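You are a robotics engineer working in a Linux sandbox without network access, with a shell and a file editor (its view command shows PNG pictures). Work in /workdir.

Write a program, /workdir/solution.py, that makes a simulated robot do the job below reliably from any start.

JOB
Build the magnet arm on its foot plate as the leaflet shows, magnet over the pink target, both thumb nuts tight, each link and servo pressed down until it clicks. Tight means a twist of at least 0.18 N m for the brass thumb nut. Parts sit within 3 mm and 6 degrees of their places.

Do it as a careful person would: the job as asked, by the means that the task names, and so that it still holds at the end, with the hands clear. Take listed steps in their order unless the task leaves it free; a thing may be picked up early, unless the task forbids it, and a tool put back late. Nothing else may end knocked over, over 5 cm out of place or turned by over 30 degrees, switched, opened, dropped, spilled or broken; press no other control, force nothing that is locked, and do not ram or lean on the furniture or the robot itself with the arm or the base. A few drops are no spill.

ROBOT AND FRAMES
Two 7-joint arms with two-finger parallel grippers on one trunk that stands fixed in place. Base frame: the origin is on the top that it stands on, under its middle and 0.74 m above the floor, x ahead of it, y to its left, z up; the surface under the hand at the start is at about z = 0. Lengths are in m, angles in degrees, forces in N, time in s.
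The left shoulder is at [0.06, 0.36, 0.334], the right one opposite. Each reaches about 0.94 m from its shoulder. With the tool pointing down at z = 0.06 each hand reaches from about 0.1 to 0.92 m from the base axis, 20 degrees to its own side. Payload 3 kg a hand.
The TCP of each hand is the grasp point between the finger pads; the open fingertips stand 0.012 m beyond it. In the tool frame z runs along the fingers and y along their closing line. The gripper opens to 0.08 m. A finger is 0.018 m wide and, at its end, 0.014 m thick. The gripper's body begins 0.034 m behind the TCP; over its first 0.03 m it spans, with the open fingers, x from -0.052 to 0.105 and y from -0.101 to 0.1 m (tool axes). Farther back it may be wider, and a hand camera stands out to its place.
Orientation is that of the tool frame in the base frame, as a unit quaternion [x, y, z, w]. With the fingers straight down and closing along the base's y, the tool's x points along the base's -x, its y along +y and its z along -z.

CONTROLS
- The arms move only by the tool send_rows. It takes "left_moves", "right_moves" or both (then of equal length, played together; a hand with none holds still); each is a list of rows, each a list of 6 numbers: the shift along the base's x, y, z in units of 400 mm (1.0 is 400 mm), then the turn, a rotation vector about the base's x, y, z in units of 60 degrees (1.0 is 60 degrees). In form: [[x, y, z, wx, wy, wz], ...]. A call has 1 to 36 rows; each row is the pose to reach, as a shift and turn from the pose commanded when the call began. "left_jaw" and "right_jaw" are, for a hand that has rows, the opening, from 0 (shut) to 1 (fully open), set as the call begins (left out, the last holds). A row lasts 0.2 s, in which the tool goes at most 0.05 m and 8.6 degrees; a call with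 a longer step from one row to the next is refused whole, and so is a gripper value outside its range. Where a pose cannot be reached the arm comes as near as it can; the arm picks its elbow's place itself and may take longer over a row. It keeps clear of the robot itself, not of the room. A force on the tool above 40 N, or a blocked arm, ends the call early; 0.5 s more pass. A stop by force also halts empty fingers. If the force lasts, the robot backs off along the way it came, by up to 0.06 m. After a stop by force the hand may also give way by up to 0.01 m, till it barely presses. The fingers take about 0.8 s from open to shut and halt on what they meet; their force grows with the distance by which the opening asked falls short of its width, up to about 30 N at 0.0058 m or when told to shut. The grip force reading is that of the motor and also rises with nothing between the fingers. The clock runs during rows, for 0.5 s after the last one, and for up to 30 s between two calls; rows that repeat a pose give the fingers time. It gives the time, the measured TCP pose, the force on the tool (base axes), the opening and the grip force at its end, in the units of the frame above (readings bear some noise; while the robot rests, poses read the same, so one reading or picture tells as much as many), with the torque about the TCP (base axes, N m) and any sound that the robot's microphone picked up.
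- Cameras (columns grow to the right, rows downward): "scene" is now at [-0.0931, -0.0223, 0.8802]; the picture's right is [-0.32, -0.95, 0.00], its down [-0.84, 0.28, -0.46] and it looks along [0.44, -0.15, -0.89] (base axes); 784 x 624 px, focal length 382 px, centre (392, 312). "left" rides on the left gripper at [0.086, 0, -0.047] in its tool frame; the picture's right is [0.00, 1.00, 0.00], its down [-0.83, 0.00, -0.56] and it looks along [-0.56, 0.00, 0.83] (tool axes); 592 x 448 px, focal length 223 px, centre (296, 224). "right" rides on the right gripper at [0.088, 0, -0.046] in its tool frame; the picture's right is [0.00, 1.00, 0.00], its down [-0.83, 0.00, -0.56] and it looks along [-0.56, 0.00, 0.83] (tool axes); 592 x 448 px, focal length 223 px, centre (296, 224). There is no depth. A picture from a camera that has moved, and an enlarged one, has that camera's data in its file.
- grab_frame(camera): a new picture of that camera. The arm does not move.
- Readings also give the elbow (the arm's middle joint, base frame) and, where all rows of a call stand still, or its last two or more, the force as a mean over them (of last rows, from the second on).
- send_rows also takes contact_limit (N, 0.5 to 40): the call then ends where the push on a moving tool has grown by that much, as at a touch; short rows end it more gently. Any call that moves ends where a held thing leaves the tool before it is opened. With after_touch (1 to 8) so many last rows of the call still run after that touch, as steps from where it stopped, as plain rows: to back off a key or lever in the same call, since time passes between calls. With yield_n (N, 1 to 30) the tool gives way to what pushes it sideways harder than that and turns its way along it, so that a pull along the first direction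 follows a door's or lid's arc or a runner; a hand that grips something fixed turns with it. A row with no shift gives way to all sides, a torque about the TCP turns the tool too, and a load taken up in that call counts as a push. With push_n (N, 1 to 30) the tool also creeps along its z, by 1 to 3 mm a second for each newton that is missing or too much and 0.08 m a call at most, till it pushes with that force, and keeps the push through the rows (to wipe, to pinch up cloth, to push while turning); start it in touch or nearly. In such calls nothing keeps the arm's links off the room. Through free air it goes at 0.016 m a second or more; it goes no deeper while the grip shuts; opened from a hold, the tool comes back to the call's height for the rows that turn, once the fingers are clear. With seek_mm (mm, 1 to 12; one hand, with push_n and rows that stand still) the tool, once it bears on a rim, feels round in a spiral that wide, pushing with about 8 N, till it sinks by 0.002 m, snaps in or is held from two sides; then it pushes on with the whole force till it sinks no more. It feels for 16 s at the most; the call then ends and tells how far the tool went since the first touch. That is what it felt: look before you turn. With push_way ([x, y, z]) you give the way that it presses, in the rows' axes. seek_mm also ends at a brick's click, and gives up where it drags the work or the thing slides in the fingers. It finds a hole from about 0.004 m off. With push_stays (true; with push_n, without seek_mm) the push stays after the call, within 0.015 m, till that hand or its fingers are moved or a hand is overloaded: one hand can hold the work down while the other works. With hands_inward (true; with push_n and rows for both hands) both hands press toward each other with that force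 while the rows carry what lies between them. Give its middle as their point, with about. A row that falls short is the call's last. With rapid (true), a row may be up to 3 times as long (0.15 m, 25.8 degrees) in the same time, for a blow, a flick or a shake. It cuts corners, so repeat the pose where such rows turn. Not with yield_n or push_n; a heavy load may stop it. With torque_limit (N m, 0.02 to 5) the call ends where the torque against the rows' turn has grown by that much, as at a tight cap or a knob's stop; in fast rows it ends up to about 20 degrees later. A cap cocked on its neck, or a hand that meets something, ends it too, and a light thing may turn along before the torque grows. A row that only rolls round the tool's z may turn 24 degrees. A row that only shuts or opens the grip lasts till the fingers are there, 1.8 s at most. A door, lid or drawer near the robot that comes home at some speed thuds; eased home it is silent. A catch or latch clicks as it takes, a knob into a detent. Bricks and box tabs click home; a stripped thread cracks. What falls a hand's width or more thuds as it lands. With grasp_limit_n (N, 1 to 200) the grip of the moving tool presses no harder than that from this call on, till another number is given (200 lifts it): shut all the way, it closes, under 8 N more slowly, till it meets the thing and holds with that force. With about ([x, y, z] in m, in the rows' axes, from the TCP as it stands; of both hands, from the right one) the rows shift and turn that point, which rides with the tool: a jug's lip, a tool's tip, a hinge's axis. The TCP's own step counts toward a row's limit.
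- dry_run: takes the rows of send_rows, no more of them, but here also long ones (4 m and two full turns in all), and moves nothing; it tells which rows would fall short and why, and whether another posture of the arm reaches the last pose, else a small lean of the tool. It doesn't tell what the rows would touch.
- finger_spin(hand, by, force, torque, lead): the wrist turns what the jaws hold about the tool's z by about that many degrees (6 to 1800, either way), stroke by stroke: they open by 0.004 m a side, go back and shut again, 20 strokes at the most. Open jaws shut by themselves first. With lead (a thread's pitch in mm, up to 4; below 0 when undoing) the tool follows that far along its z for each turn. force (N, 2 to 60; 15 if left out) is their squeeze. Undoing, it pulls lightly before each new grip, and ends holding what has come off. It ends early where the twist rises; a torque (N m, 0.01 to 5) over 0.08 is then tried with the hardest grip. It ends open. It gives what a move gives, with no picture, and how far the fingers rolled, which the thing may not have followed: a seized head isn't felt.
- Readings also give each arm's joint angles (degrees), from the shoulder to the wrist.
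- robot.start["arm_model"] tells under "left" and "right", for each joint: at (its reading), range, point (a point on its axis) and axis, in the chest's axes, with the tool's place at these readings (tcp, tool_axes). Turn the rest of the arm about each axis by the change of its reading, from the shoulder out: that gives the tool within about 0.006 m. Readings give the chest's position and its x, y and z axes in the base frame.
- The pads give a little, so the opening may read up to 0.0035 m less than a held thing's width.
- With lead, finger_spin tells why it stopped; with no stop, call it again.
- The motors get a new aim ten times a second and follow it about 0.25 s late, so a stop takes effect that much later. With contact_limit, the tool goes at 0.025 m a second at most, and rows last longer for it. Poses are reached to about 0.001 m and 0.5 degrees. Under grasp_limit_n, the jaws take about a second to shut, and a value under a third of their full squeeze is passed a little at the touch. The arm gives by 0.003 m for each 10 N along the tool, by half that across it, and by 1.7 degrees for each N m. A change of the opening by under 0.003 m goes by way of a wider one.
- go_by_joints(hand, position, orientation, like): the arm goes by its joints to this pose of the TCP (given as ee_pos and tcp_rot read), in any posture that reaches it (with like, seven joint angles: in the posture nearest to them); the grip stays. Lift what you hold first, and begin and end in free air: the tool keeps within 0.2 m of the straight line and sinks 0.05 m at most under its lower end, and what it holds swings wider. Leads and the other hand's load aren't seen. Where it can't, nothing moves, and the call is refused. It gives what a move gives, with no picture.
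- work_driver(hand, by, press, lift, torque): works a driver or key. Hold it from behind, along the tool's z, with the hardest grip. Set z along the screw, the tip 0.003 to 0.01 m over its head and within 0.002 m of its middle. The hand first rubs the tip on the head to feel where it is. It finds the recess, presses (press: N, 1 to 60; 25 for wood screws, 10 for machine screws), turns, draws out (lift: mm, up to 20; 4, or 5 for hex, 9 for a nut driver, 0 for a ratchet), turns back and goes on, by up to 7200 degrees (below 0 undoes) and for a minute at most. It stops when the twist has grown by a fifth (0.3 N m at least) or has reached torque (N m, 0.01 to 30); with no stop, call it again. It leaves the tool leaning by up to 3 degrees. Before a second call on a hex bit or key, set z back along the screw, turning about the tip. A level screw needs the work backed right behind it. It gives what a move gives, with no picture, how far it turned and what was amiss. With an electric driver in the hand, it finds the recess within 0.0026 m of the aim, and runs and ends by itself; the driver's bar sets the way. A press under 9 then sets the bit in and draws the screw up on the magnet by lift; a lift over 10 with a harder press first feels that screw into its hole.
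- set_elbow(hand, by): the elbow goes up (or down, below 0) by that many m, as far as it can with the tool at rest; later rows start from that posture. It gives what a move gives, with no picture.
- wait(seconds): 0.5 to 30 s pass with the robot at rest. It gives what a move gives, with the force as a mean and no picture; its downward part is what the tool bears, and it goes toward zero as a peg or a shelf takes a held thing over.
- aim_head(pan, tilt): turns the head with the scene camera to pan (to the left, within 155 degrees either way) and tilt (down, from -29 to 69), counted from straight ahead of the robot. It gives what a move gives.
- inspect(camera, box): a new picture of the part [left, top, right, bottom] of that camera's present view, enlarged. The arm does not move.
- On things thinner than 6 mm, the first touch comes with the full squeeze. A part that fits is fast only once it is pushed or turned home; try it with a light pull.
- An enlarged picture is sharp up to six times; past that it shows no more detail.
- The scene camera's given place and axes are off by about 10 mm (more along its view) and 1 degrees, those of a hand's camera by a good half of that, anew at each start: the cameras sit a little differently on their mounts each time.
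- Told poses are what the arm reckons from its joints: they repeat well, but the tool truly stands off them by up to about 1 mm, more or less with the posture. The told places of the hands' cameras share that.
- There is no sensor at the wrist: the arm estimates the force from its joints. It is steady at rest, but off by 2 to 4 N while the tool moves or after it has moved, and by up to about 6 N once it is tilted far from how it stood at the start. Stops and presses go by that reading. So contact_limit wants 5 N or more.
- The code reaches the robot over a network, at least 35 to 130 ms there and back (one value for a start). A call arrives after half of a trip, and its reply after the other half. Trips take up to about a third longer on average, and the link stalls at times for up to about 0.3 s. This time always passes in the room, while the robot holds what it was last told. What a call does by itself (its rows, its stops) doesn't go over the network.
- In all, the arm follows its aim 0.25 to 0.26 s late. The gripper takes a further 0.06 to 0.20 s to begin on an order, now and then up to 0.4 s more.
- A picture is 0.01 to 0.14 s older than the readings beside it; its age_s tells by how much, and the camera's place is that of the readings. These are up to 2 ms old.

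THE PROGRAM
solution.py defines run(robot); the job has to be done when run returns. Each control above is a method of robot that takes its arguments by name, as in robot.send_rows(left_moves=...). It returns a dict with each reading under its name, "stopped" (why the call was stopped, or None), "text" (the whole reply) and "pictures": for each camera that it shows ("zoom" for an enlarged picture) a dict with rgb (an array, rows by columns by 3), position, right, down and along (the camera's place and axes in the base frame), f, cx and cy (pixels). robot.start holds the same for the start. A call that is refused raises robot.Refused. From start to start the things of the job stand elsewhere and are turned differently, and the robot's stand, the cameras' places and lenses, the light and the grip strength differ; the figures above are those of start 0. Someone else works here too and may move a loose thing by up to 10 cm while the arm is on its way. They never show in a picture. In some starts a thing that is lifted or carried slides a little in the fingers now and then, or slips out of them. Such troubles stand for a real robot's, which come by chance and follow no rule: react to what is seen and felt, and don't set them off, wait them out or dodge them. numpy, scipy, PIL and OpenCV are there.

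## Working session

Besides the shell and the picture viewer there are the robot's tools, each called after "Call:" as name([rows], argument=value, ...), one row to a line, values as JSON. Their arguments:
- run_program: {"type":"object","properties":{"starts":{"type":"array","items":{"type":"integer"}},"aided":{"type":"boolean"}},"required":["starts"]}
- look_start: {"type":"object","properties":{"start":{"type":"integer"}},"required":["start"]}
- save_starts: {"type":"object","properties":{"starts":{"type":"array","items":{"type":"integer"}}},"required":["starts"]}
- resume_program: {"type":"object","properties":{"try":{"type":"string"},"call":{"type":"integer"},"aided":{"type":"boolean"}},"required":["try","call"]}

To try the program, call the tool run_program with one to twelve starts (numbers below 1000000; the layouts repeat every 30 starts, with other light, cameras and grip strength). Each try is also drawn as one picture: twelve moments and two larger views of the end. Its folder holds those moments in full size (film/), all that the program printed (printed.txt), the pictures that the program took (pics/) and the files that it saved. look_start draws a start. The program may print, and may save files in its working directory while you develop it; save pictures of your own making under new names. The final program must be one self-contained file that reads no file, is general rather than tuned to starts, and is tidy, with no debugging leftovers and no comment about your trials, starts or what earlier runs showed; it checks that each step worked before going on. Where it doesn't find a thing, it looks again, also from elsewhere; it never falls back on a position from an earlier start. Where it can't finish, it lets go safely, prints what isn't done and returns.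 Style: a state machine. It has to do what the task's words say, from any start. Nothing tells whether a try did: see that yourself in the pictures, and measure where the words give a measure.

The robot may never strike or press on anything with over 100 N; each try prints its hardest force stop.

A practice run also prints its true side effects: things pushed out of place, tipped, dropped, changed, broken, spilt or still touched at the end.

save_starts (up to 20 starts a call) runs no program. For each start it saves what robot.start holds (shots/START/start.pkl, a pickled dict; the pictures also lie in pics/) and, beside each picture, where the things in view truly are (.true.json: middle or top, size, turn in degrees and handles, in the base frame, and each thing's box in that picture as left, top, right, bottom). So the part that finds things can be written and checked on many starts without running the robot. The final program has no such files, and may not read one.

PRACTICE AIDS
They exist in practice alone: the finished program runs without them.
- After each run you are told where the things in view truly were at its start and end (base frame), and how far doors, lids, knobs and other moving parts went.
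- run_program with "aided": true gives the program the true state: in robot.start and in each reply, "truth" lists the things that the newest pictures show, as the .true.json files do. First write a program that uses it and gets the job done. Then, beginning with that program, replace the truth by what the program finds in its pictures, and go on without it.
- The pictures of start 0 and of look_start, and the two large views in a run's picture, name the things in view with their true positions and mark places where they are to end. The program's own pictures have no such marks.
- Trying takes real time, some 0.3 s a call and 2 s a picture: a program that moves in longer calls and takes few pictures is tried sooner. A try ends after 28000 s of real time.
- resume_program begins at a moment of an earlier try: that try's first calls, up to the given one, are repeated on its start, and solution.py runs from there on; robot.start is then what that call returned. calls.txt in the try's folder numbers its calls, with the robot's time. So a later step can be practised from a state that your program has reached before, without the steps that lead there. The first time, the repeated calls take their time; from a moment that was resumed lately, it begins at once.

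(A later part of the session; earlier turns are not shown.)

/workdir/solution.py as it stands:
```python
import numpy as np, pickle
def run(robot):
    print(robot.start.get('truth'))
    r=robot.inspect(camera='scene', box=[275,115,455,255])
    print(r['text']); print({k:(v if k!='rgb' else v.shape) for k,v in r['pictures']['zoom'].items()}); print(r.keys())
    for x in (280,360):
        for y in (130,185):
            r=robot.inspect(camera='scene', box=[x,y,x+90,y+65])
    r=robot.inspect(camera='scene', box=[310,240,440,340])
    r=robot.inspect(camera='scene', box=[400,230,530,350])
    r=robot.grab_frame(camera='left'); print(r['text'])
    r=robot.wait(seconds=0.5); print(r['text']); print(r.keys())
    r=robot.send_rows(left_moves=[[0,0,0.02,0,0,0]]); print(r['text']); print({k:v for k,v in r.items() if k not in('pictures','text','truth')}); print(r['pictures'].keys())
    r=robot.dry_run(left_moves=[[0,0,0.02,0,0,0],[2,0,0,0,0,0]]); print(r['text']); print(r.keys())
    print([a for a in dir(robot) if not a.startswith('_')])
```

```bash
cd /workdir; ls runs runs/002_start3 runs/002_start3/pics; cat runs/002_start3/calls.txt; head -c 5000 runs/002_start3/printed.txt
```

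```text
runs:
002_start3

runs/002_start3:
calls.txt
film
film.png
pics
printed.txt
solution.py

runs/002_start3/pics:
000_left.json
000_left.png
000_right.json
000_right.png
000_scene.json
000_scene.png
001_zoom.json
001_zoom.png
002_zoom.json
002_zoom.png
003_zoom.json
003_zoom.png
004_zoom.json
004_zoom.png
005_zoom.json
005_zoom.png
006_zoom.json
006_zoom.png
007_zoom.json
007_zoom.png
008_left.json
008_left.png
1 0.1 s inspect
2 0.3 s inspect
3 0.4 s inspect
4 0.6 s inspect
5 1.0 s inspect
6 1.1 s inspect
7 1.2 s inspect
8 1.4 s grab_frame
9 2.5 s wait
10 3.4 s send_rows
11 3.5 s dry_run
[{'name': 'base servo', 'centre': [0.433, 0.021, 0.024], 'size': [0.104, 0.032, 0.047], 'yaw': -102.0, 'tilt': 0, 'foot_top_z': [0.0, 0.047]}, {'name': 'red magnet coil', 'centre': [0.355, 0.286, 0.027], 'size': [0.027, 0.027, 0.053], 'yaw': -167.0, 'tilt': 0, 'foot_top_z': [0.0, 0.053]}, {'name': 'steel magnet core', 'centre': [0.181, -0.16, 0.047], 'size': [0.013, 0.015, 0.086], 'yaw': 102.0, 'tilt': 0, 'foot_top_z': [0.004, 0.09]}, {'name': 'brass thumb nut', 'centre': [0.245, 0.124, 0.008], 'size': [0.026, 0.026, 0.016], 'yaw': -5.0, 'tilt': 0, 'foot_top_z': [0.0, 0.016]}, {'name': 'brass thumb nut', 'centre': [0.272, -0.016, 0.008], 'size': [0.026, 0.026, 0.016], 'yaw': 23.0, 'tilt': 0, 'foot_top_z': [0.0, 0.016]}, {'name': 'grey turntable', 'centre': [0.265, -0.156, 0.011], 'size': [0.055, 0.055, 0.021], 'yaw': -70.0, 'tilt': 0, 'foot_top_z': [0.0, 0.021]}, {'name': 'shoulder servo', 'centre': [0.178, 0.069, 0.026], 'size': [0.036, 0.037, 0.052], 'yaw': 122.0, 'tilt': 0, 'foot_top_z': [0.0, 0.052]}, {'name': 'red link', 'centre': [0.29, -0.311, 0.055], 'size': [0.036, 0.035, 0.109], 'yaw': -151.0, 'tilt': 0, 'foot_top_z': [0.0, 0.109]}, {'name': 'elbow servo', 'centre': [0.347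, -0.196, 0.021], 'size': [0.03, 0.031, 0.042], 'yaw': -21.0, 'tilt': 0, 'foot_top_z': [0.0, 0.042]}, {'name': 'yellow link', 'centre': [0.123, 0.174, 0.018], 'size': [0.142, 0.029, 0.036], 'yaw': 11.0, 'tilt': 0, 'foot_top_z': [0.0, 0.036]}, {'name': 'blue magnet bracket', 'centre': [0.438, -0.288, 0.006], 'size': [0.069, 0.03, 0.012], 'yaw': -177.0, 'tilt': 0, 'foot_top_z': [0.0, 0.012]}, {'name': 'magnet arm leaflet', 'centre': [0.587, -0.008, 0.133], 'size': [0.42, 0.193, 0.265], 'yaw': -86.0, 'tilt': 0, 'foot_top_z': [0.0, 0.265]}]
4.36 times; it has an f, cx and cy of its own
{'position': array([-0.0974, -0.0045,  0.8741]), 'right': array([-0.0722, -0.9974,  0.    ]), 'down': array([-0.9238,  0.0669, -0.3771]), 'along': array([ 0.3761, -0.0272, -0.9262]), 'f': 1464.2, 'cx': 509.6, 'cy': 865.2, 'age_s': 0.107, 'rgb': (624, 784, 3)}
dict_keys(['stopped', 'text', '4.36 times; it has an f, cx and cy of its own', 'truth', 'pictures'])
taken
clock: 2.5
left_ee_pos: [0.6705, 0.0444, 0.2658]
left_tcp_rot: [-0.001, 1.0, 0.0, 0.0]
left_ft_force: [-0.5, 0.4, 0.0]
left_mean force: [-0.32, 0.32, 0.14]
left_wrist_torque: [-0.06, -0.04, -0.02]
left_grip_width: 0.0801
left_gripper_force: 0.0
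left_joint angles: [24.3, 27.8, 3.7, 89.5, -1.9, 62.7, 28.5]
left_elbow: [0.258, 0.265, 0.575]
right_ee_pos: [0.4984, -0.3401, 0.3543]
right_tcp_rot: [0.0, 1.0, 0.0, 0.0]
right_ft_force: [-0.3, 0.1, -0.2]
right_mean force: [-0.42, 0.02, 0.06]
right_wrist_torque: [0.03, -0.06, 0.04]
right_grip_width: 0.0801
right_gripper_force: 0.1
right_joint angles: [2.5, -19.8, 0.1, 136.4, 0.0, 63.4, 2.6]
right_elbow: [0.0298, -0.3612, 0.6589]
chest position: [0.0001, -0.0002, 0.3341]
chest axes: [[1.0, 0.0, 0.0], [0.0, 1.0, 0.0], [0.0, 0.0, 1.0]]
head pan, tilt: [-4.1, 67.8]
dict_keys(['stopped', 'text', 'clock', 'left_ee_pos', 'left_tcp_rot', 'left_ft_force', 'left_mean force', 'left_wrist_torque', 'left_grip_width', 'left_gripper_force', 'left_joint angles', 'left_elbow', 'right_ee_pos', 'right_tcp_rot', 'right_ft_force', 'right_mean force', 'right_wrist_torque', 'right_grip_width', 'right_gripper_force', 'right_joint angles', 'right_elbow', 'chest position', 'chest axes', 'head pan, tilt', 'truth', 'pictures'])
clock: 3.4
left_ee_pos: [0.6706, 0.0444, 0.2735]
left_tcp_rot: [-0.001, 1.0, 0.0, 0.0]
left_ft_force: [-1.5, -0.5, 0.8]
left_wrist_torque: [-0.04, -0.04, -0.14]
left_grip_width: 0.0801
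left_gripper_force: 0.0
left_joint angles: [24.3, 27.4, 3.7, 89.0, -1.9, 63.7, 28.5]
left_elbow: [0.2571, 0.2653, 0.5769]
right_ee_pos: [0.4984, -0.3401, 0.3543]
right_tcp_rot: [0.0, 1.0, 0.0, 0.0]
right_ft_force: [0.0, -0.2, -0.1]
right_wrist_torque: [0.05, -0.03, 0.05]
right_grip_width: 0.0801
right_gripper_force: 0.0
right_joint angles: [2.5, -19.8, 0.1, 136.4, 0.0, 63.4, 2.6]
right_elbow: [0.0298, -0.3612, 0.6589]
left joints allow a turn about the tool's z of: [250.0, -100.0]
chest position: [0.0001, -0.0002, 0.3341]
chest axes: [[1.0, 0.0, 0.0], [0.0, 1.0, 0.0], [0.0, 0.0, 1.0]]
head pan, tilt: [-4.1, 67.8]
{'stopped': None, 'clock': 3.4, 'left_ee_pos': [0.6706, 0.0444, 0.2735], 'left_tcp_rot': [-0.001, 1.0, 0.0, 0.0], 'left_ft_force': [-1.5, -0.5, 0.8], 'left_wrist_torque': [-0.04, -0.04, -0.14], 'left_grip_width': 0.0801, 'left_gripper_force': 0.0, 'left_joint angles': [24.3, 27.4, 3.7, 89.0, -1.9, 63.7, 28.5], 'left_elbow': [0.2571, 0.2653, 0.5769], 'right_ee_pos': [0.4984, -0.3401, 0.3543], 'right_tcp_rot': [0.0, 1.0, 0.0, 0.0], 'right_ft_force': [0.0, -0.2, -0.1], 'right_wrist_torque': [0.05, -0.03, 0.05], 'right_grip_width': 0.0801, 'right_gripper_force': 0.0, 'right_joint angles': [2.5, -19.8, 0.1, 136.4, 0.0, 63.4, 2.6], 'right_elbow': [0.0298, -0.3612, 0.6589], "left joints allow a turn about the tool's z of": [250.0, -100.0], 'chest position': [0.0001, -0.000
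```

View /workdir/runs/002_start3/pics/001_zoom.png

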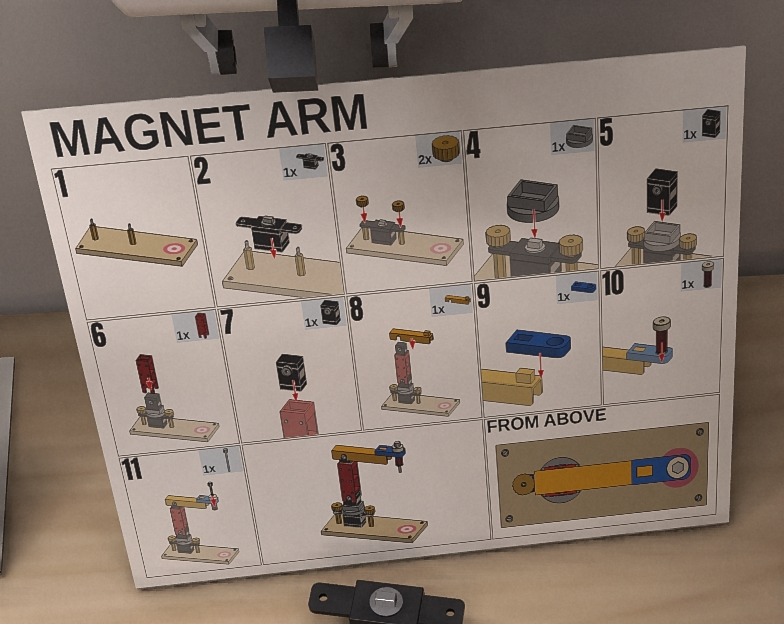

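View /workdir/runs/002_start3/pics/006_zoom.png

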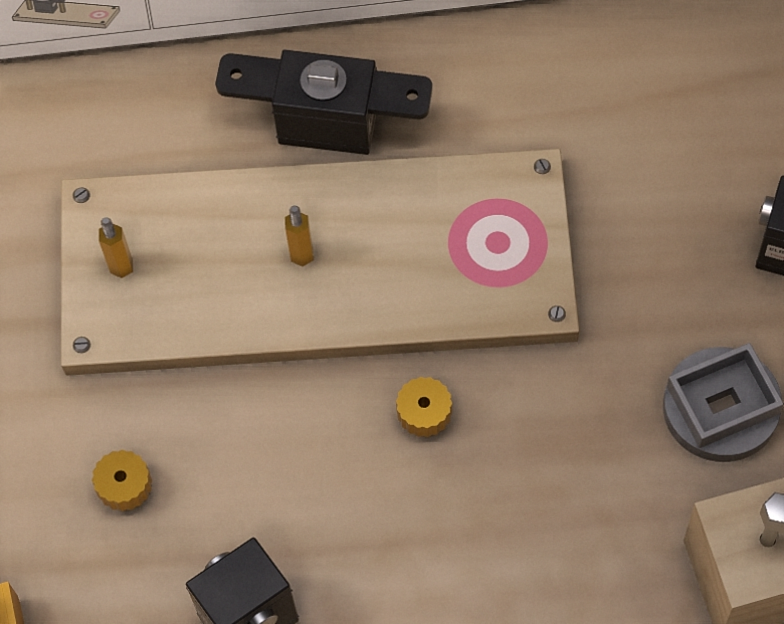

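View /workdir/runs/002_start3/pics/007_zoom.png

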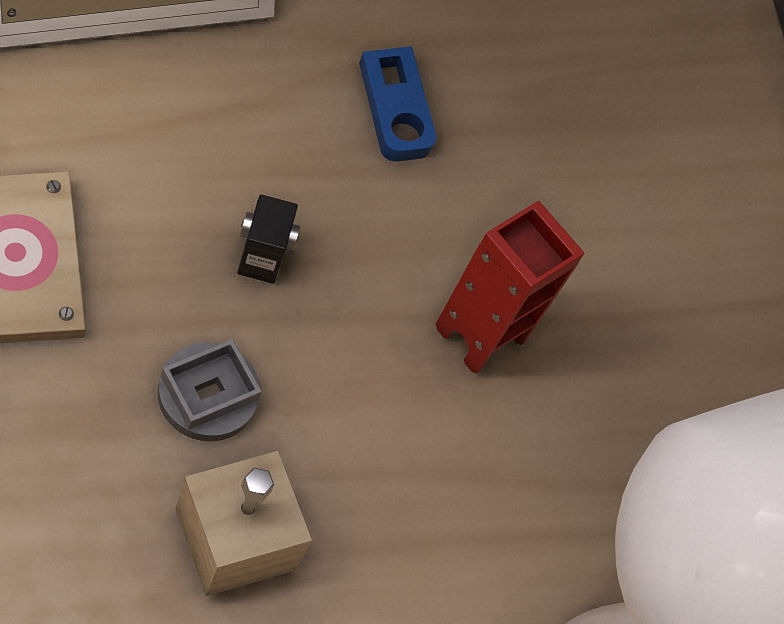

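```bash
cd /workdir/runs/002_start3/pics; python3 -c "
from PIL import Image
o=Image.new('RGB',(784*2,624*2))
for n,(i,j) in zip([2,3,4,5],[(0,0),(0,1),(1,0),(1,1)]):
    o.paste(Image.open(f'00{n}_zoom.png'),(i*784,j*624))
o.save('/tmp/m.png')"
```

```text
(no output)
```

View /tmp/m.png

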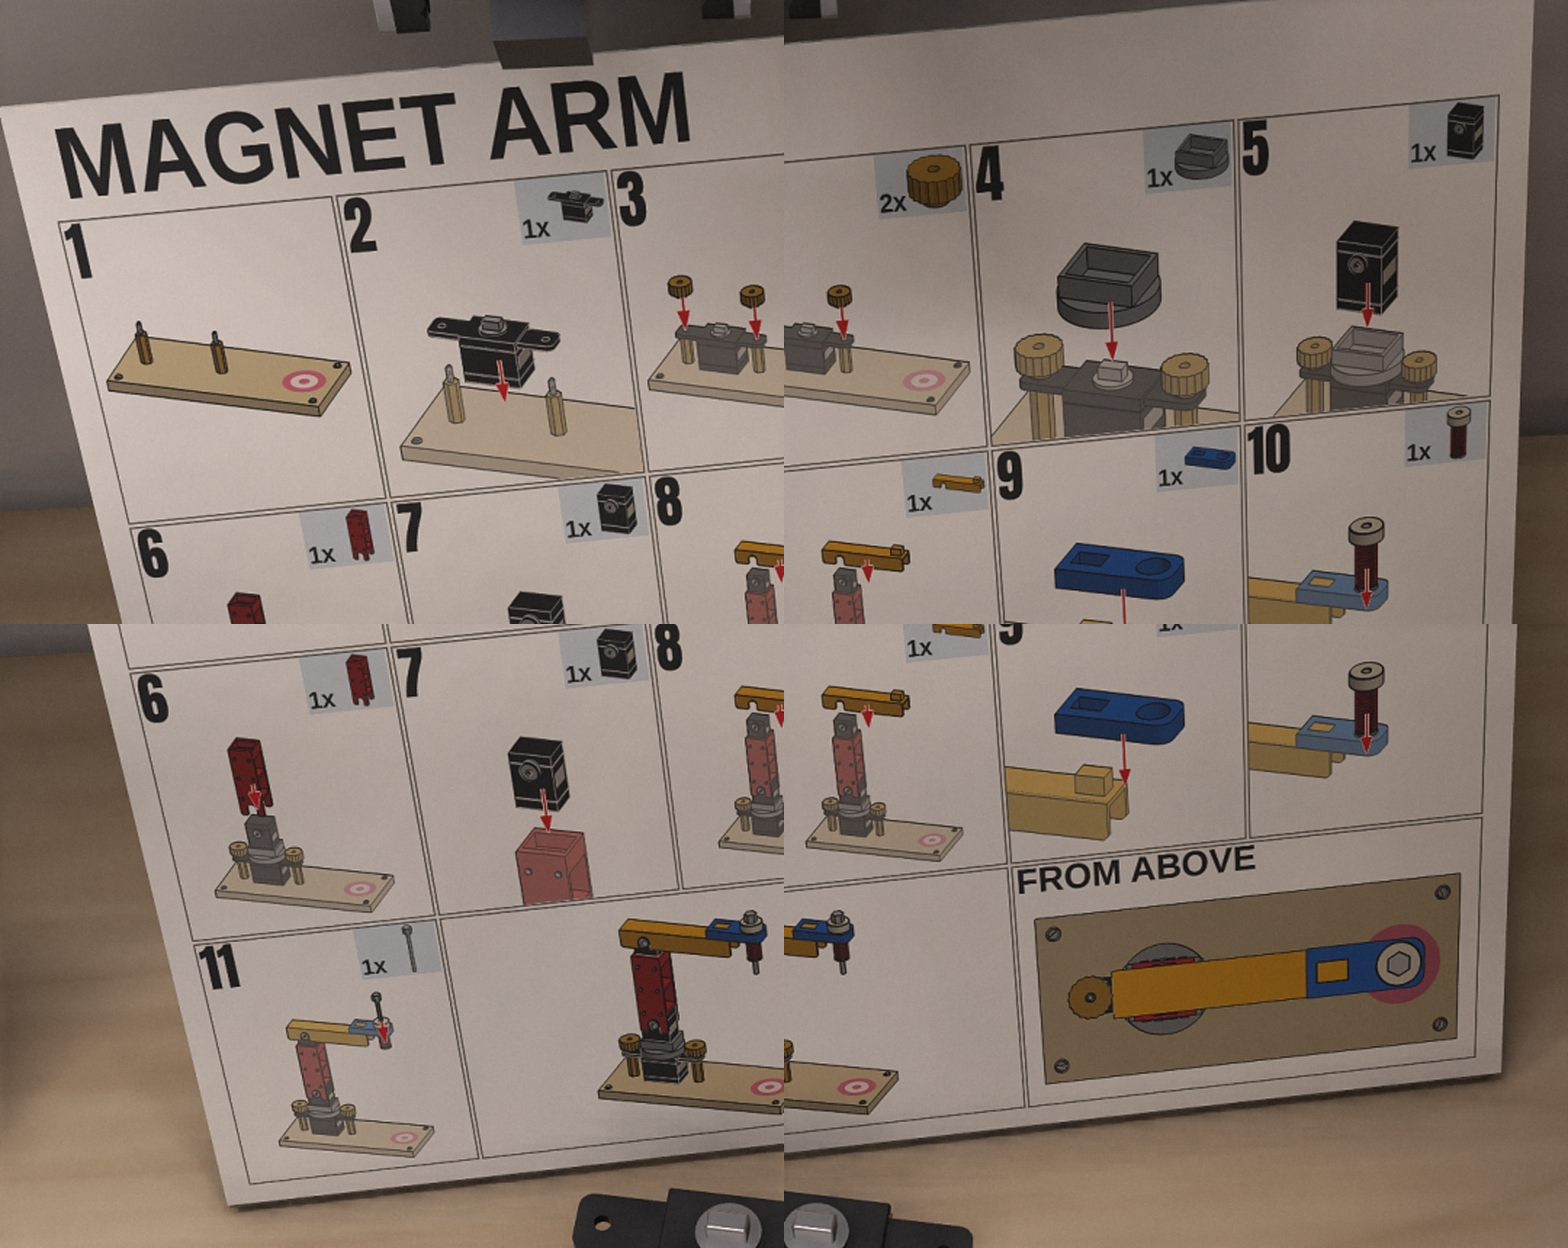

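View /workdir/runs/002_start3/film.png

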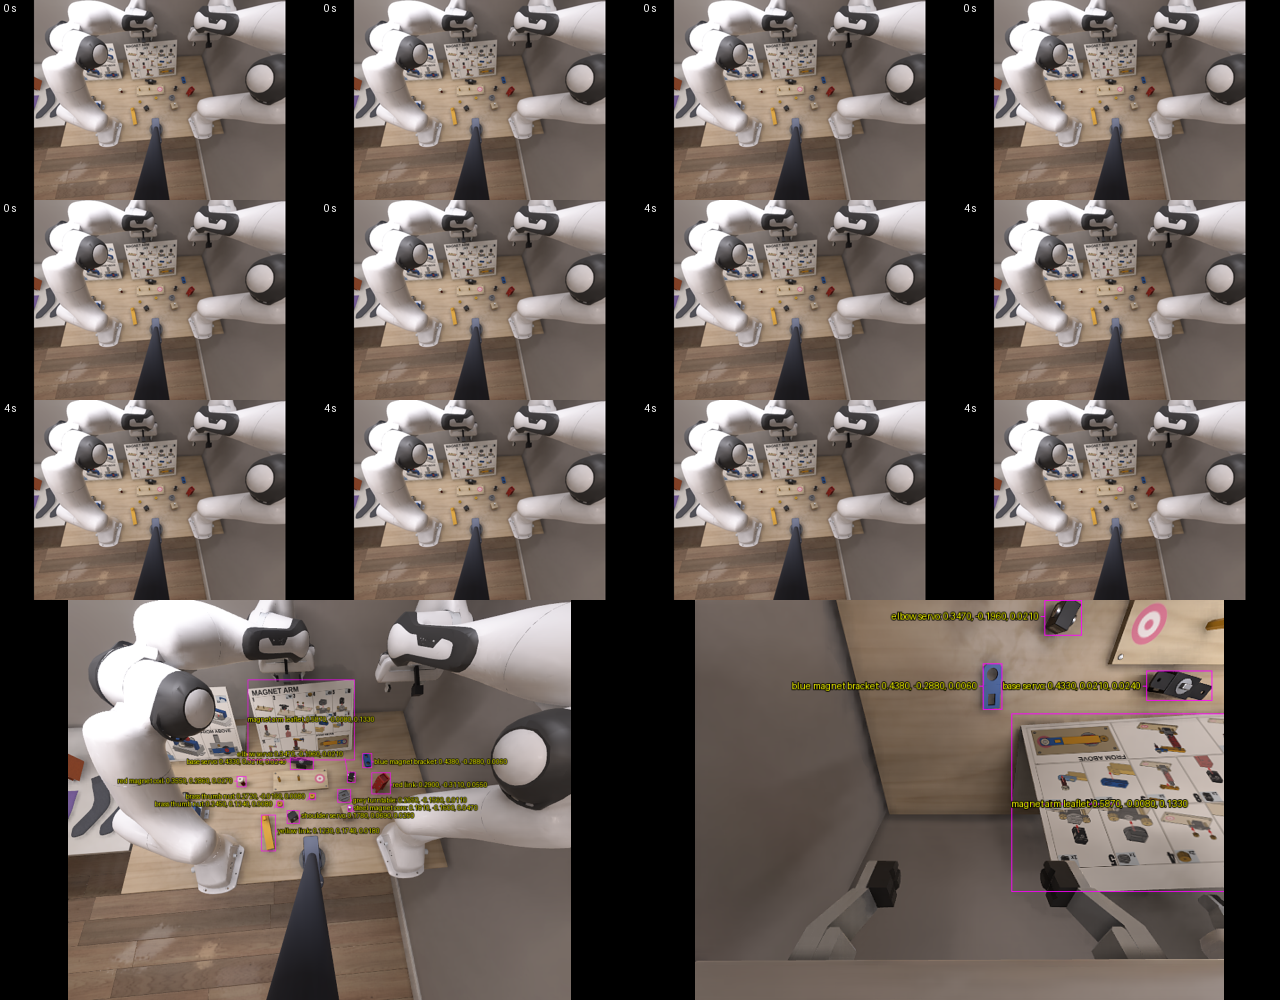

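```bash
mkdir -p /workdir/dev; cd /workdir; cat > dev/xlib.py <<'EOF'
import numpy as np, pickle, math
from scipy.spatial.transform import Rotation as Rot
def down(psi, tilt=0.0):
    c,s=math.cos(math.radians(psi)),math.sin(math.radians(psi))
    R=np.array([[c,s,0],[s,-c,0],[0,0,-1.0]])
    return R@Rot.from_euler('y',tilt,degrees=True).as_matrix()
def wrap(a): return (a+180)%360-180
class X:
    def __init__(s,robot):
        s.r=robot; s.last=robot.start; s.rec=[]; s.npic=0
    def call(s,name,**k):
        r=getattr(s.r,name)(**k)
        if 'left_ee_pos' in r: s.last=r
        return r
    def pose(s,h): return np.array(s.last[h+'_ee_pos']), Rot.from_quat(s.last[h+'_tcp_rot']).as_matrix()
    def psi(s,h):
        R=s.pose(h)[1]; return math.degrees(math.atan2(R[1,0],R[0,0]))
    def rel(s,h,p,psi):
        sh=np.array([0.06,0.36 if h=='left' else -0.36]); az=math.degrees(math.atan2(p[1]-sh[1],p[0]-sh[0]))
        mid=45 if h=='right' else -45
        return wrap(psi-180-az-mid),az
    def ok(s,h,p,psi): return abs(s.rel(h,p,psi)[0])<155
    def move(s,h,p,psi=None,tilt=0.0,jaw=None,step=0.04,hold=0,**k):
        p0,R0=s.pose(h); p=np.array(p,float); ps0=s.psi(h)
        if psi is None: psi=ps0
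        r0,a0=s.rel(h,p0,ps0); r1,a1=s.rel(h,p,psi)
        d=(r1+a1)-(r0+a0)
        E0=Rot.from_matrix(down(ps0).T@R0).as_rotvec(); E1=np.array([0,math.radians(tilt),0])
        n=max(1,int(math.ceil(max(np.linalg.norm(p-p0)/step,(abs(d)+math.degrees(np.linalg.norm(E1-E0)))/8.0))))
        P=[(p0+(p-p0)*t, down(ps0+d*t)@Rot.from_rotvec(E0+(E1-E0)*t).as_matrix()) for t in np.arange(1,n+1)/n]
        P+= [P[-1]]*hold
        pb,Rb=p0,R0
        for i in range(0,len(P),20):
            rows=[list((q-pb)/0.4)+list(Rot.from_matrix(Q@Rb.T).as_rotvec(degrees=True)/60) for q,Q in P[i:i+20]]
            a={h+'_moves':[[float(v) for v in w] for w in rows]}
            if jaw is not None: a[h+'_jaw']=float(jaw)
            r=s.call('send_rows',**a,**k)
            if r['stopped']: print('STOP',r['stopped']); break
            pb,Rb=P[min(i+19,len(P)-1)]
        e=np.linalg.norm(s.pose(h)[0]-p)
        if e>0.002: print('short',h,np.round(p,3),round(psi),round(e,4))
        return r
    def zoom(s,cam,P,rad,tag,camdata=None):
        if cam=='scene': c=camdata
        else:
            p,R=s.pose(cam); c0=s.r.start['pictures'][cam]
            p0=np.array(s.r.start[cam+'_ee_pos']); R0=Rot.from_quat(s.r.start[cam+'_tcp_rot']).as_matrix(); D=R@R0.T
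            c=dict(c0,position=p+D@(c0['position']-p0),right=D@c0['right'],down=D@c0['down'],along=D@c0['along'])
        d=np.array(P)-c['position']; z=d@c['along']; u=c['cx']+c['f']*(d@c['right'])/z; v=c['cy']+c['f']*(d@c['down'])/z
        H,W=c['rgb'].shape[:2]
        hh=min(H/2,max(H/12,c['f']*rad/z)); hw=hh*W/H
        u=min(max(u,hw),W-hw); v=min(max(v,hh),H-hh)
        r=s.call('inspect',camera=cam,box=[int(u-hw),int(v-hh),int(u+hw),int(v+hh)])
        s.rec.append(dict(tag=tag,cam=cam,pic=r['pictures']['zoom'],truth=r.get('truth'),state={k:v for k,v in s.last.items() if k not in('pictures','text','truth')}))
        return r
    def look(s,h,P,psi,alpha,zt,rad,tag):
        x=np.array([math.cos(math.radians(psi)),math.sin(math.radians(psi)),0])
        P=np.array(P,float); p=P+x*(math.tan(math.radians(alpha))*(zt+0.047-P[2])-0.086); p[2]=zt
        if not s.ok(h,p,psi): print('skip',tag,psi); return
        s.move(h,p,psi,hold=1); return s.zoom(h,P,rad,tag)
    def save(s,name='rec.pkl'): pickle.dump(s.rec,open(name,'wb'))
EOF
cat > dev/e1.py <<'EOF'
def run(robot):
    x=X(robot); T={t['name']:t for t in robot.start['truth']}
    try:
        p,_=x.pose('left'); x.move('left',p+[0,0,0.08]); x.move('left',[0.35,0.35,0.34])
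        p,_=x.pose('right'); x.move('right',[0.35,-0.3,0.3])
        for n,rad in [('grey turntable',.035),('elbow servo',.035),('red link',.068),('blue magnet bracket',.04),('steel magnet core',.055)]:
            t=T[n]
            for k,(da,al) in enumerate([(0,40),(90,40),(180,40),(270,40),(45,8)]):
                psi=t['yaw']+da+12
                if n.startswith('blue') and math.cos(math.radians(psi))>0.5: al=15
                x.look('right',t['centre'],psi,al,0.14,rad,n)
        for P in ([0.345,-0.07,0.01],[0.345,0.0,0.02],[0.345,0.085,0.02]):
            for psi,al in((180,35),(270,35),(90,35),(200,5)):
                x.look('right',P,psi,al,0.14,0.06,'plate')
        x.move('right',[0.35,-0.45,0.3],180)
        x.move('left',[0.3,0.2,0.2])
        for n,rad in [('red magnet coil',.035),('yellow link',.075),('shoulder servo',.035),('brass thumb nut',.02),('base servo',.055)]:
            t=T[n]
            for k,(da,al) in enumerate([(0,40),(90,40),(180,40),(270,40),(45,8)]):
                psi=t['yaw']+da+12
                if n.startswith('base') and math.cos(math.radians(psi))>0.5: continue
                if n.startswith('base') and math.cos(math.radians(psi))<-0.5: al=45
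                if n.startswith('yel') and math.cos(math.radians(psi))<-0.5: al=20
                x.look('left',t['centre'],psi,al,0.14 if not n.startswith('base') else 0.16,rad,n)
    finally: x.save()
EOF
cat dev/xlib.py dev/e1.py > solution.py
python3 -c "
import pickle
for s in range(20):
    d=pickle.load(open(f'shots/{s}/start.pkl','rb')); print(s,d['left_ee_pos'],d['right_ee_pos'],d['head pan, tilt'],d['pictures']['scene']['f'],d['pictures']['left']['f'],d['pictures']['right']['f'],d['left_elbow'][2],d['right_elbow'][2])
"
```

```text
0 [0.5466, -0.0364, 0.3536] [0.3855, -0.5125, 0.3469] [-18.4, 62.6] 381.6 222.9 222.9 0.6231 0.641
1 [0.5555, 0.184, 0.3368] [0.477, -0.3623, 0.3354] [-0.4, 62.1] 344.1 222.9 222.9 0.6549 0.6569
2 [0.6168, 0.1292, 0.354] [0.4293, -0.3844, 0.3525] [2.6, 65.3] 402.1 222.9 222.9 0.634 0.644
3 [0.6705, 0.0448, 0.2659] [0.4984, -0.3401, 0.3543] [-4.1, 67.8] 336.2 222.9 222.9 0.575 0.6589
4 [0.6564, 0.0208, 0.3158] [0.4211, -0.4945, 0.3603] [-5.3, 65.0] 349.1 222.9 222.9 0.583 0.6492
5 [0.5548, 0.0735, 0.3358] [0.4834, -0.502, 0.3689] [-15.7, 66.9] 378.8 222.9 222.9 0.6441 0.66
6 [0.485, 0.0082, 0.293] [0.4777, -0.489, 0.3691] [-8.7, 67.0] 335.4 222.9 222.9 0.645 0.6592
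7 [0.5432, 0.0121, 0.2756] [0.4751, -0.3762, 0.268] [4.8, 66.7] 331.6 222.9 222.9 0.6278 0.6602
8 [0.533, 0.0857, 0.3238] [0.4258, -0.356, 0.3543] [-7.1, 59.8] 325.7 222.9 222.9 0.6501 0.6431
9 [0.4851, -0.0103, 0.3177] [0.3683, -0.5624, 0.2709] [-31.1, 62.0] 406.2 222.9 222.9 0.6439 0.6532
10 [0.5153, 0.0297, 0.3068] [0.4611, -0.4732, 0.3024] [1.7, 66.8] 365.6 222.9 222.9 0.644 0.6589
11 [0.5891, -0.0444, 0.2673] [0.3523, -0.4445, 0.3182] [-23.0, 64.8] 352.6 222.9 222.9 0.589 0.6102
12 [0.5988, 0.0039, 0.3386] [0.3777, -0.4136, 0.3265] [0.3, 68.1] 396.6 222.9 222.9 0.612 0.6251
13 [0.559, 0.2875, 0.3154] [0.5721, -0.0921, 0.3348] [12.0, 63.8] 294.7 222.9 222.9 0.657 0.642
14 [0.558, 0.0409, 0.3589] [0.4095, -0.4138, 0.3655] [-3.6, 67.1] 392.3 222.9 222.9 0.6389 0.637
15 [0.6008, 0.1056, 0.3607] [0.4749, -0.3994, 0.2908] [-1.0, 67.4] 348.7 222.9 222.9 0.6361 0.6592
16 [0.503, 0.1514, 0.2958] [0.6443, -0.2523, 0.3106] [4.2, 62.3] 346.2 222.9 222.9 0.6559 0.6331
17 [0.634, 0.0965, 0.2842] [0.529, -0.4512, 0.3077] [-2.0, 67.2] 338.0 222.9 222.9 0.613 0.66
18 [0.575, 0.1331, 0.2845] [0.5524, -0.4068, 0.3151] [-4.8, 67.7] 295.5 222.9 222.9 0.6412 0.658
19 [0.598, 0.128, 0.3191] [0.5341, -0.2898, 0.3556] [-8.9, 63.4] 328.0 222.9 222.9 0.6373 0.6599
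```

Call:
run_program(starts=[3], aided=true)

```text
start 3: the program ran to its end; ended at 175 s after 117 calls; force stops 0; side effects: none; picture: runs/003_start3/film.png
truly, at the start (base frame, m): base servo middle [0.433, 0.021, 0.024], turned -102.0 degrees; red magnet coil middle [0.355, 0.286, 0.027], turned -167.0 degrees; steel magnet core middle [0.181, -0.16, 0.047], turned 102.0 degrees; brass thumb nut middle [0.245, 0.124, 0.008], turned -5.0 degrees; brass thumb nut middle [0.272, -0.016, 0.008], turned 23.0 degrees; grey turntable middle [0.265, -0.156, 0.011], turned -70.0 degrees; shoulder servo middle [0.178, 0.069, 0.026], turned 122.0 degrees; red link middle [0.29, -0.311, 0.055], turned -151.0 degrees; elbow servo middle [0.347, -0.196, 0.021], turned -21.0 degrees; yellow link middle [0.123, 0.174, 0.018], turned 11.0 degrees; blue magnet bracket middle [0.438, -0.288, 0.006], turned -177.0 degrees; magnet arm leaflet middle [0.587, -0.008, 0.133], turned -86.0 degrees
truly, at the end (base frame, m): base servo middle [0.433, 0.021, 0.024], turned -102.0 degrees; steel magnet core middle [0.181, -0.16, 0.047], turned 102.0 degrees; grey turntable middle [0.265, -0.156, 0.011], turned -70.0 degrees; shoulder servo middle [0.178, 0.069, 0.026], turned 122.0 degrees; red link middle [0.29, -0.311, 0.055], turned -151.0 degrees; elbow servo middle [0.347, -0.196, 0.021], turned -21.0 degrees; yellow link middle [0.123, 0.174, 0.018], turned 11.0 degrees; blue magnet bracket middle [0.438, -0.288, 0.006], turned -177.0 degrees; magnet arm leaflet middle [0.587, -0.008, 0.133], turned -86.0 degrees; drilled wood block middle [0.181, -0.16, 0.025], turned -78.0 degrees
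short left [0.35 0.35 0.34] -180 0.0024
STOP stopped in row 11 (right hand): the arm was blocked (forearm on something outside); the commanded pose is now the measured one
short right [ 0.298 -0.208  0.14 ] -58 0.0861
skip grey turntable 122.0
short right [ 0.213 -0.189  0.14 ] 212 0.0294
short right [ 0.4   -0.204  0.14 ] -9 0.0317
skip elbow servo 81.0
short right [ 0.296 -0.233  0.14 ] 36 0.007
short right [ 0.271 -0.327  0.14 ] -139 0.0753
short right [ 0.306 -0.33   0.14 ] -49 0.0674
skip red link 41.0
short right [ 0.274 -0.292  0.14 ] 131 0.0378
short right [ 0.374 -0.305  0.14 ] -165 0.0497
skip steel magnet core 114.0
short right [ 0.152 -0.173  0.14 ] 204 0.1129
short right [ 0.194 -0.189  0.14 ] 294 0.0643
short right [ 0.243 -0.184  0.14 ] 159 0.0041
short right [ 0.307 -0.07   0.14 ] 180 0.0325
skip plate 90
skip plate 90
skip plate 90
skip red magnet coil -65.0
short left [0.174 0.196 0.14 ] 23 0.1735
short left [0.101 0.225 0.14 ] 113 0.2249
short left [0.146 0.184 0.14 ] 203 0.2041
short left [0.145 0.123 0.14 ] 293 0.2443
short left [0.1   0.116 0.14 ] 68 0.2815
short left [0.144 0.104 0.14 ] 134 0.2585
skip shoulder servo 224.0
short left [0.212 0.034 0.14 ] 314 0.2832
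short left [0.213 0.103 0.14 ] 404 0.2192
short left [0.241 0.068 0.14 ] 179 0.2412
skip base servo -90.0
```

```bash
ls /workdir/runs/*
```

```text
/workdir/runs/002_start3:
calls.txt
film
film.png
pics
printed.txt
solution.py

/workdir/runs/003_start3:
calls.txt
film
film.png
pics
printed.txt
rec.pkl
solution.py
```

```bash
cd /workdir/runs/003_start3; python3 -c "
import pickle,numpy as np
from scipy.spatial.transform import Rotation as Rot
for r in pickle.load(open('rec.pkl','rb')):
    h=r['cam'];s=r['state'];R=Rot.from_quat(s[h+'_tcp_rot']).as_matrix()
    print(r['tag'][:10],h,s['clock'],s[h+'_ee_pos'],round(np.degrees(np.arctan2(R[1,0],R[0,0]))),round(np.degrees(np.arccos(-R[2,2]))),s[h+'_joint angles'],s[h+'_elbow'])
"
```

```text
grey turnt right 10.1 [0.3222, -0.2517, 0.2102] -112 1 [27.3, -38.4, -6.0, 173.6, -5.9, 45.4, -41.8] [-0.0532, -0.4279, 0.633]
grey turnt right 14.9 [0.3174, -0.1232, 0.1403] 32 0 [68.1, -11.6, -28.6, 165.0, -13.1, 25.8, -160.3] [0.0987, -0.3679, 0.658]
grey turnt right 21.1 [0.2372, -0.1724, 0.1401] -109 0 [-9.9, -98.5, 88.6, 173.7, 89.3, 98.7, -74.2] [-0.234, -0.225, 0.289]
grey turnt right 24.7 [0.2048, -0.1427, 0.1403] -13 0 [0.4, -81.1, 83.9, 173.4, 82.6, 81.8, -159.8] [-0.251, -0.28, 0.392]
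elbow serv right 27.0 [0.3693, -0.1951, 0.1392] -10 0 [-45.8, -64.1, 86.4, 158.3, 76.9, 67.4, -192.5] [-0.078, -0.0999, 0.477]
elbow serv right 33.2 [0.2937, -0.1869, 0.1405] 171 0 [-25.8, -75.1, 83.9, 168.4, 81.0, 76.6, -5.0] [-0.1771, -0.154, 0.424]
elbow serv right 36.5 [0.3391, -0.2494, 0.1401] -99 0 [-41.9, -66.1, 82.6, 166.9, 77.2, 68.7, -109.3] [-0.097, -0.1091, 0.472]
elbow serv right 40.3 [0.3033, -0.2331, 0.1398] 17 0 [-20.2, -42.9, 67.5, 173.7, 61.3, 45.4, -208.8] [-0.0941, -0.2221, 0.5871]
red link right 43.2 [0.2966, -0.2563, 0.14] -22 0 [-32.6, -98.7, 88.8, 173.8, 89.5, 98.7, -184.2] [-0.1591, -0.122, 0.288]
red link right 44.2 [0.2987, -0.2627, 0.14] -25 0 [-34.3, -98.3, 88.6, 173.7, 89.2, 98.6, -183.2] [-0.1518, -0.1159, 0.2901]
red link right 46.2 [0.2985, -0.2638, 0.1401] -33 0 [-34.4, -98.6, 88.6, 173.8, 89.3, 98.9, -175.4] [-0.1511, -0.115, 0.289]
red link right 48.7 [0.2952, -0.2436, 0.1402] -94 0 [-30.1, -81.4, 83.9, 173.3, 83.0, 82.4, -109.6] [-0.1677, -0.1329, 0.3899]
blue magne right 50.8 [0.3348, -0.2749, 0.1404] -130 0 [-44.7, -74.6, 83.6, 168.7, 80.5, 76.4, -82.9] [-0.097, -0.089, 0.427]
blue magne right 53.7 [0.4554, -0.3517, 0.1398] -75 1 [-80.2, -43.2, 89.8, 151.9, 64.0, 50.0, -148.0] [0.1049, -0.133, 0.564]
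blue magne right 57.0 [0.4016, -0.2973, 0.1403] 15 1 [-42.8, -19.2, 61.8, 164.1, 35.3, 29.6, -208.8] [0.06, -0.2611, 0.645]
blue magne right 65.4 [0.4209, -0.2246, 0.1399] 105 0 [-59.4, -58.0, 89.0, 152.4, 73.0, 62.2, 47.2] [-0.0051, -0.0881, 0.5029]
blue magne right 69.8 [0.4687, -0.235, 0.1401] -120 0 [-71.8, -36.9, 94.9, 146.9, 56.6, 45.7, -82.4] [0.0771, -0.149, 0.5828]
steel magn right 72.0 [0.2629, -0.195, 0.1393] -143 0 [-15.6, -73.6, 81.7, 173.9, 80.3, 74.5, -46.1] [-0.2071, -0.201, 0.434]
steel magn right 73.2 [0.2579, -0.1938, 0.1395] -135 0 [-16.4, -98.6, 88.8, 173.8, 89.7, 98.7, -54.7] [-0.2172, -0.1929, 0.2879]
steel magn right 78.7 [0.2094, -0.1467, 0.1404] 24 0 [-1.1, -84.5, 84.8, 173.6, 84.3, 85.2, -198.4] [-0.2521, -0.2721, 0.372]
steel magn right 86.3 [0.2453, -0.1804, 0.14] 163 0 [-12.8, -98.7, 88.5, 173.7, 89.5, 99.2, 10.6] [-0.227, -0.21, 0.2879]
plate right 87.9 [0.2909, -0.0982, 0.1401] 176 0 [-26.2, -81.7, 87.2, 157.8, 84.3, 83.4, 0.2] [-0.1841, -0.1481, 0.3839]
plate right 91.6 [0.3447, -0.1078, 0.1399] -90 0 [-37.5, -53.4, 88.3, 153.5, 70.6, 58.8, -96.1] [-0.09, -0.1408, 0.524]
plate right 94.4 [0.4109, -0.0458, 0.1402] -160 1 [-53.8, -55.6, 96.6, 136.9, 68.4, 61.9, -23.5] [-0.031, -0.0969, 0.505]
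plate right 95.9 [0.3145, -0.0009, 0.1399] 180 0 [-35.5, -51.4, 94.6, 143.2, 67.3, 57.2, 9.9] [-0.097, -0.1471, 0.5261]
plate right 99.3 [0.3445, -0.0306, 0.1396] -90 0 [-42.0, -34.3, 96.8, 145.8, 53.7, 43.8, -78.3] [-0.0241, -0.1738, 0.5889]
plate right 102.1 [0.4123, 0.0252, 0.1405] -160 0 [-57.6, -51.0, 103.2, 128.1, 63.2, 58.1, -13.1] [-0.01, -0.1001, 0.518]
plate right 103.6 [0.3141, 0.0843, 0.1397] -180 0 [-43.7, -48.8, 103.2, 130.2, 61.7, 56.0, 19.6] [-0.065, -0.129, 0.5279]
plate right 107.0 [0.3454, 0.0535, 0.1403] -90 0 [-52.9, -33.2, 110.2, 133.8, 46.9, 44.1, -66.8] [0.0028, -0.1559, 0.5829]
plate right 109.8 [0.4118, 0.1102, 0.1398] -160 0 [-64.6, -50.8, 111.4, 114.8, 58.0, 58.9, -2.5] [0.0159, -0.089, 0.5099]
red magnet left 117.2 [0.3115, 0.2664, 0.1393] -155 0 [-31.0, -52.4, 73.3, 173.7, 69.0, 54.7, 1.1] [-0.102, 0.1709, 0.5452]
red magnet left 124.2 [0.3982, 0.3058, 0.1409] 25 0 [-35.4, -17.0, 51.6, 165.4, 28.6, 28.3, -165.4] [0.062, 0.2819, 0.651]
red magnet left 127.5 [0.3349, 0.3292, 0.1397] 115 0 [-39.8, -39.8, 64.8, 173.8, 59.0, 42.6, -97.1] [-0.0269, 0.1902, 0.5991]
red magnet left 131.9 [0.3764, 0.3461, 0.1397] -110 0 [-62.2, -52.5, 80.9, 164.9, 70.5, 56.3, 25.9] [0.0191, 0.107, 0.5368]
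yellow lin left 135.5 [0.3136, 0.2993, 0.1402] 179 0 [-42.1, -79.6, 83.3, 173.7, 82.4, 80.5, -37.0] [-0.1141, 0.092, 0.4001]
yellow lin left 136.5 [0.3136, 0.2993, 0.1402] 179 0 [-42.1, -79.6, 83.4, 173.7, 82.4, 80.5, -37.0] [-0.1141, 0.092, 0.4001]
yellow lin left 137.5 [0.3136, 0.2993, 0.1402] 179 0 [-42.1, -79.6, 83.4, 173.7, 82.4, 80.5, -37.0] [-0.1141, 0.092, 0.4001]
yellow lin left 139.2 [0.3136, 0.2993, 0.1402] 179 0 [-42.1, -79.6, 83.4, 173.7, 82.4, 80.5, -37.0] [-0.1141, 0.092, 0.4001]
yellow lin left 140.2 [0.3136, 0.2993, 0.1402] 179 0 [-42.1, -79.6, 83.4, 173.7, 82.4, 80.5, -37.0] [-0.1141, 0.092, 0.4001]
shoulder s left 141.2 [0.3136, 0.2993, 0.1402] 179 0 [-42.1, -79.6, 83.4, 173.7, 82.4, 80.5, -37.0] [-0.1141, 0.092, 0.4001]
shoulder s left 142.9 [0.3134, 0.2981, 0.1402] 178 0 [-42.0, -80.1, 83.5, 173.7, 82.6, 81.0, -37.4] [-0.115, 0.092, 0.397]
shoulder s left 143.9 [0.3134, 0.2981, 0.1402] 178 0 [-42.0, -80.1, 83.5, 173.7, 82.6, 81.0, -37.4] [-0.115, 0.092, 0.397]
shoulder s left 144.9 [0.3134, 0.2981, 0.1402] 178 0 [-42.0, -80.1, 83.5, 173.7, 82.6, 81.0, -37.4] [-0.115, 0.092, 0.397]
brass thum left 149.5 [0.3248, 0.0215, 0.1392] 35 0 [-36.5, -53.1, 93.4, 144.8, 68.9, 58.9, -139.5] [-0.0961, 0.1419, 0.52]
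brass thum left 152.9 [0.2347, 0.0366, 0.1402] 125 0 [-15.1, -62.0, 87.5, 155.3, 75.3, 65.6, -42.7] [-0.1859, 0.2081, 0.485]
brass thum left 156.2 [0.2188, -0.0534, 0.1402] -145 0 [-22.1, -47.3, 95.5, 143.1, 64.6, 54.2, 60.3] [-0.129, 0.1951, 0.543]
brass thum left 164.7 [0.3099, -0.0687, 0.1403] -55 0 [-72.5, -14.8, 133.9, 137.7, 19.7, 33.3, -189.5] [0.0761, 0.2119, 0.625]
brass thum left 169.1 [0.2609, -0.076, 0.1402] 80 0 [-42.5, -24.9, 110.8, 139.1, 39.3, 38.4, -62.3] [-0.0061, 0.195, 0.6079]
base servo left 171.3 [0.4328, 0.0895, 0.1594] 90 1 [-61.5, -19.6, 100.2, 143.0, 32.6, 38.5, -77.4] [0.0739, 0.216, 0.6269]
base servo left 174.7 [0.3363, 0.0208, 0.16] -180 0 [-36.4, -42.1, 91.2, 144.6, 57.8, 51.9, 11.2] [-0.0621, 0.1669, 0.5669]
```

View /workdir/runs/003_start3/film.png

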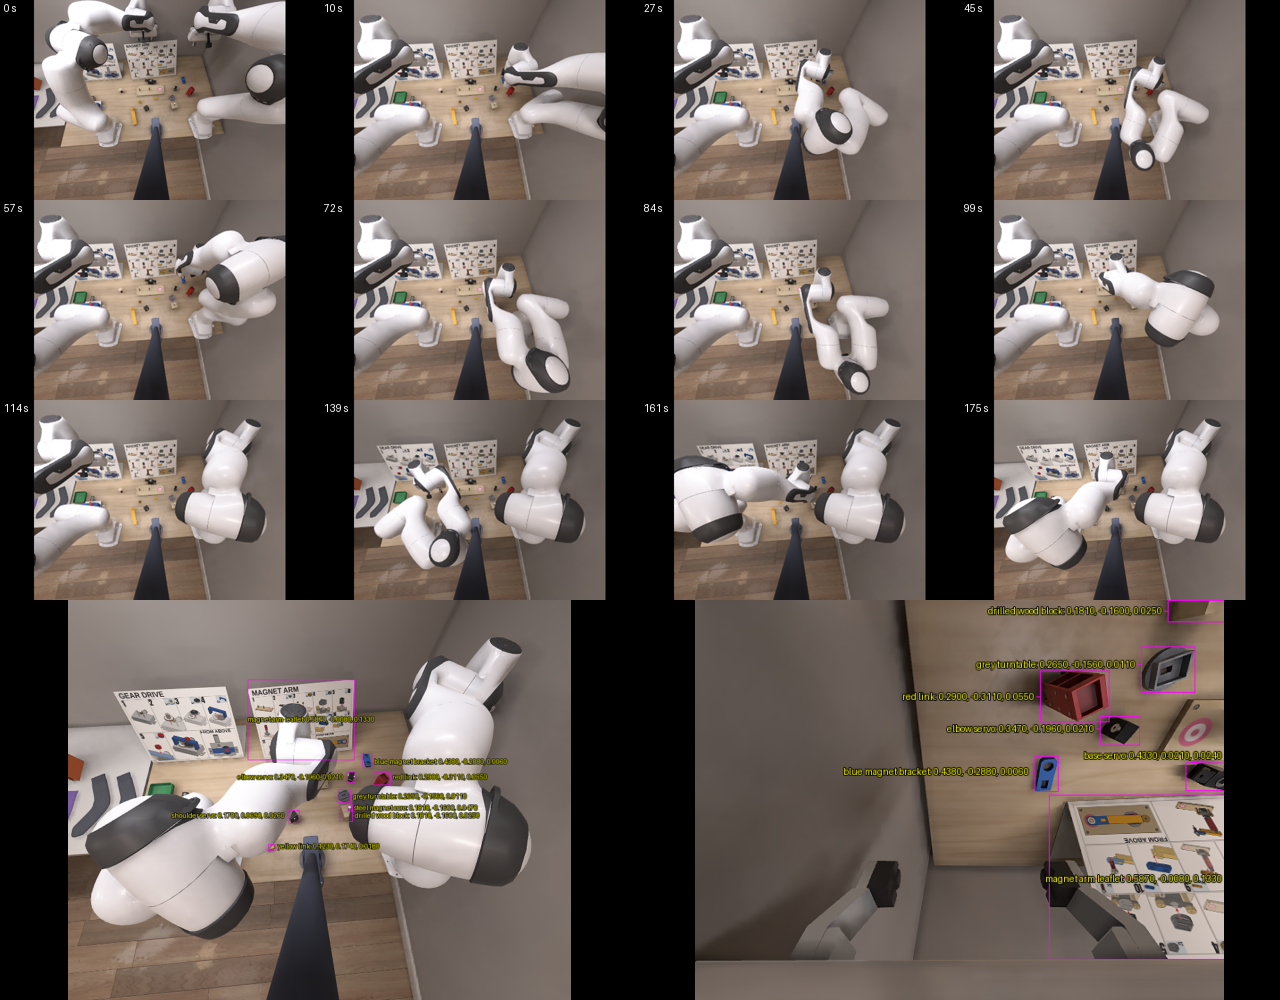

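```bash
cd /workdir; cat > dev/mont.py <<'EOF'
import sys,pickle,numpy as np,cv2
def mont(ims,cols,path='/tmp/m.png',scale=1.0,labels=None):
    ims=[cv2.resize(np.ascontiguousarray(m),None,fx=scale,fy=scale,interpolation=cv2.INTER_AREA) if scale!=1 else np.ascontiguousarray(m).copy() for m in ims]
    H=max(m.shape[0] for m in ims);W=max(m.shape[1] for m in ims)
    o=np.zeros((H*((len(ims)+cols-1)//cols),W*cols,3),np.uint8)
    for i,m in enumerate(ims):
        if labels: cv2.putText(m,str(labels[i]),(4,16),0,0.5,(0,255,0),1)
        o[(i//cols)*H:(i//cols)*H+m.shape[0],(i%cols)*W:(i%cols)*W+m.shape[1]]=m
    cv2.imwrite(path,o[:,:,::-1])
if __name__=='__main__':
    R=pickle.load(open(sys.argv[1],'rb')); idx=[int(a) for a in sys.argv[2].split(',')]
    mont([R[i]['pic']['rgb'] for i in idx],int(sys.argv[3]),scale=float(sys.argv[4]) if len(sys.argv)>4 else 1,labels=idx)
EOF
python3 dev/mont.py runs/003_start3/rec.pkl 1,3,4,5,6,7,9,13,14 3
```

```text
(no output)
```

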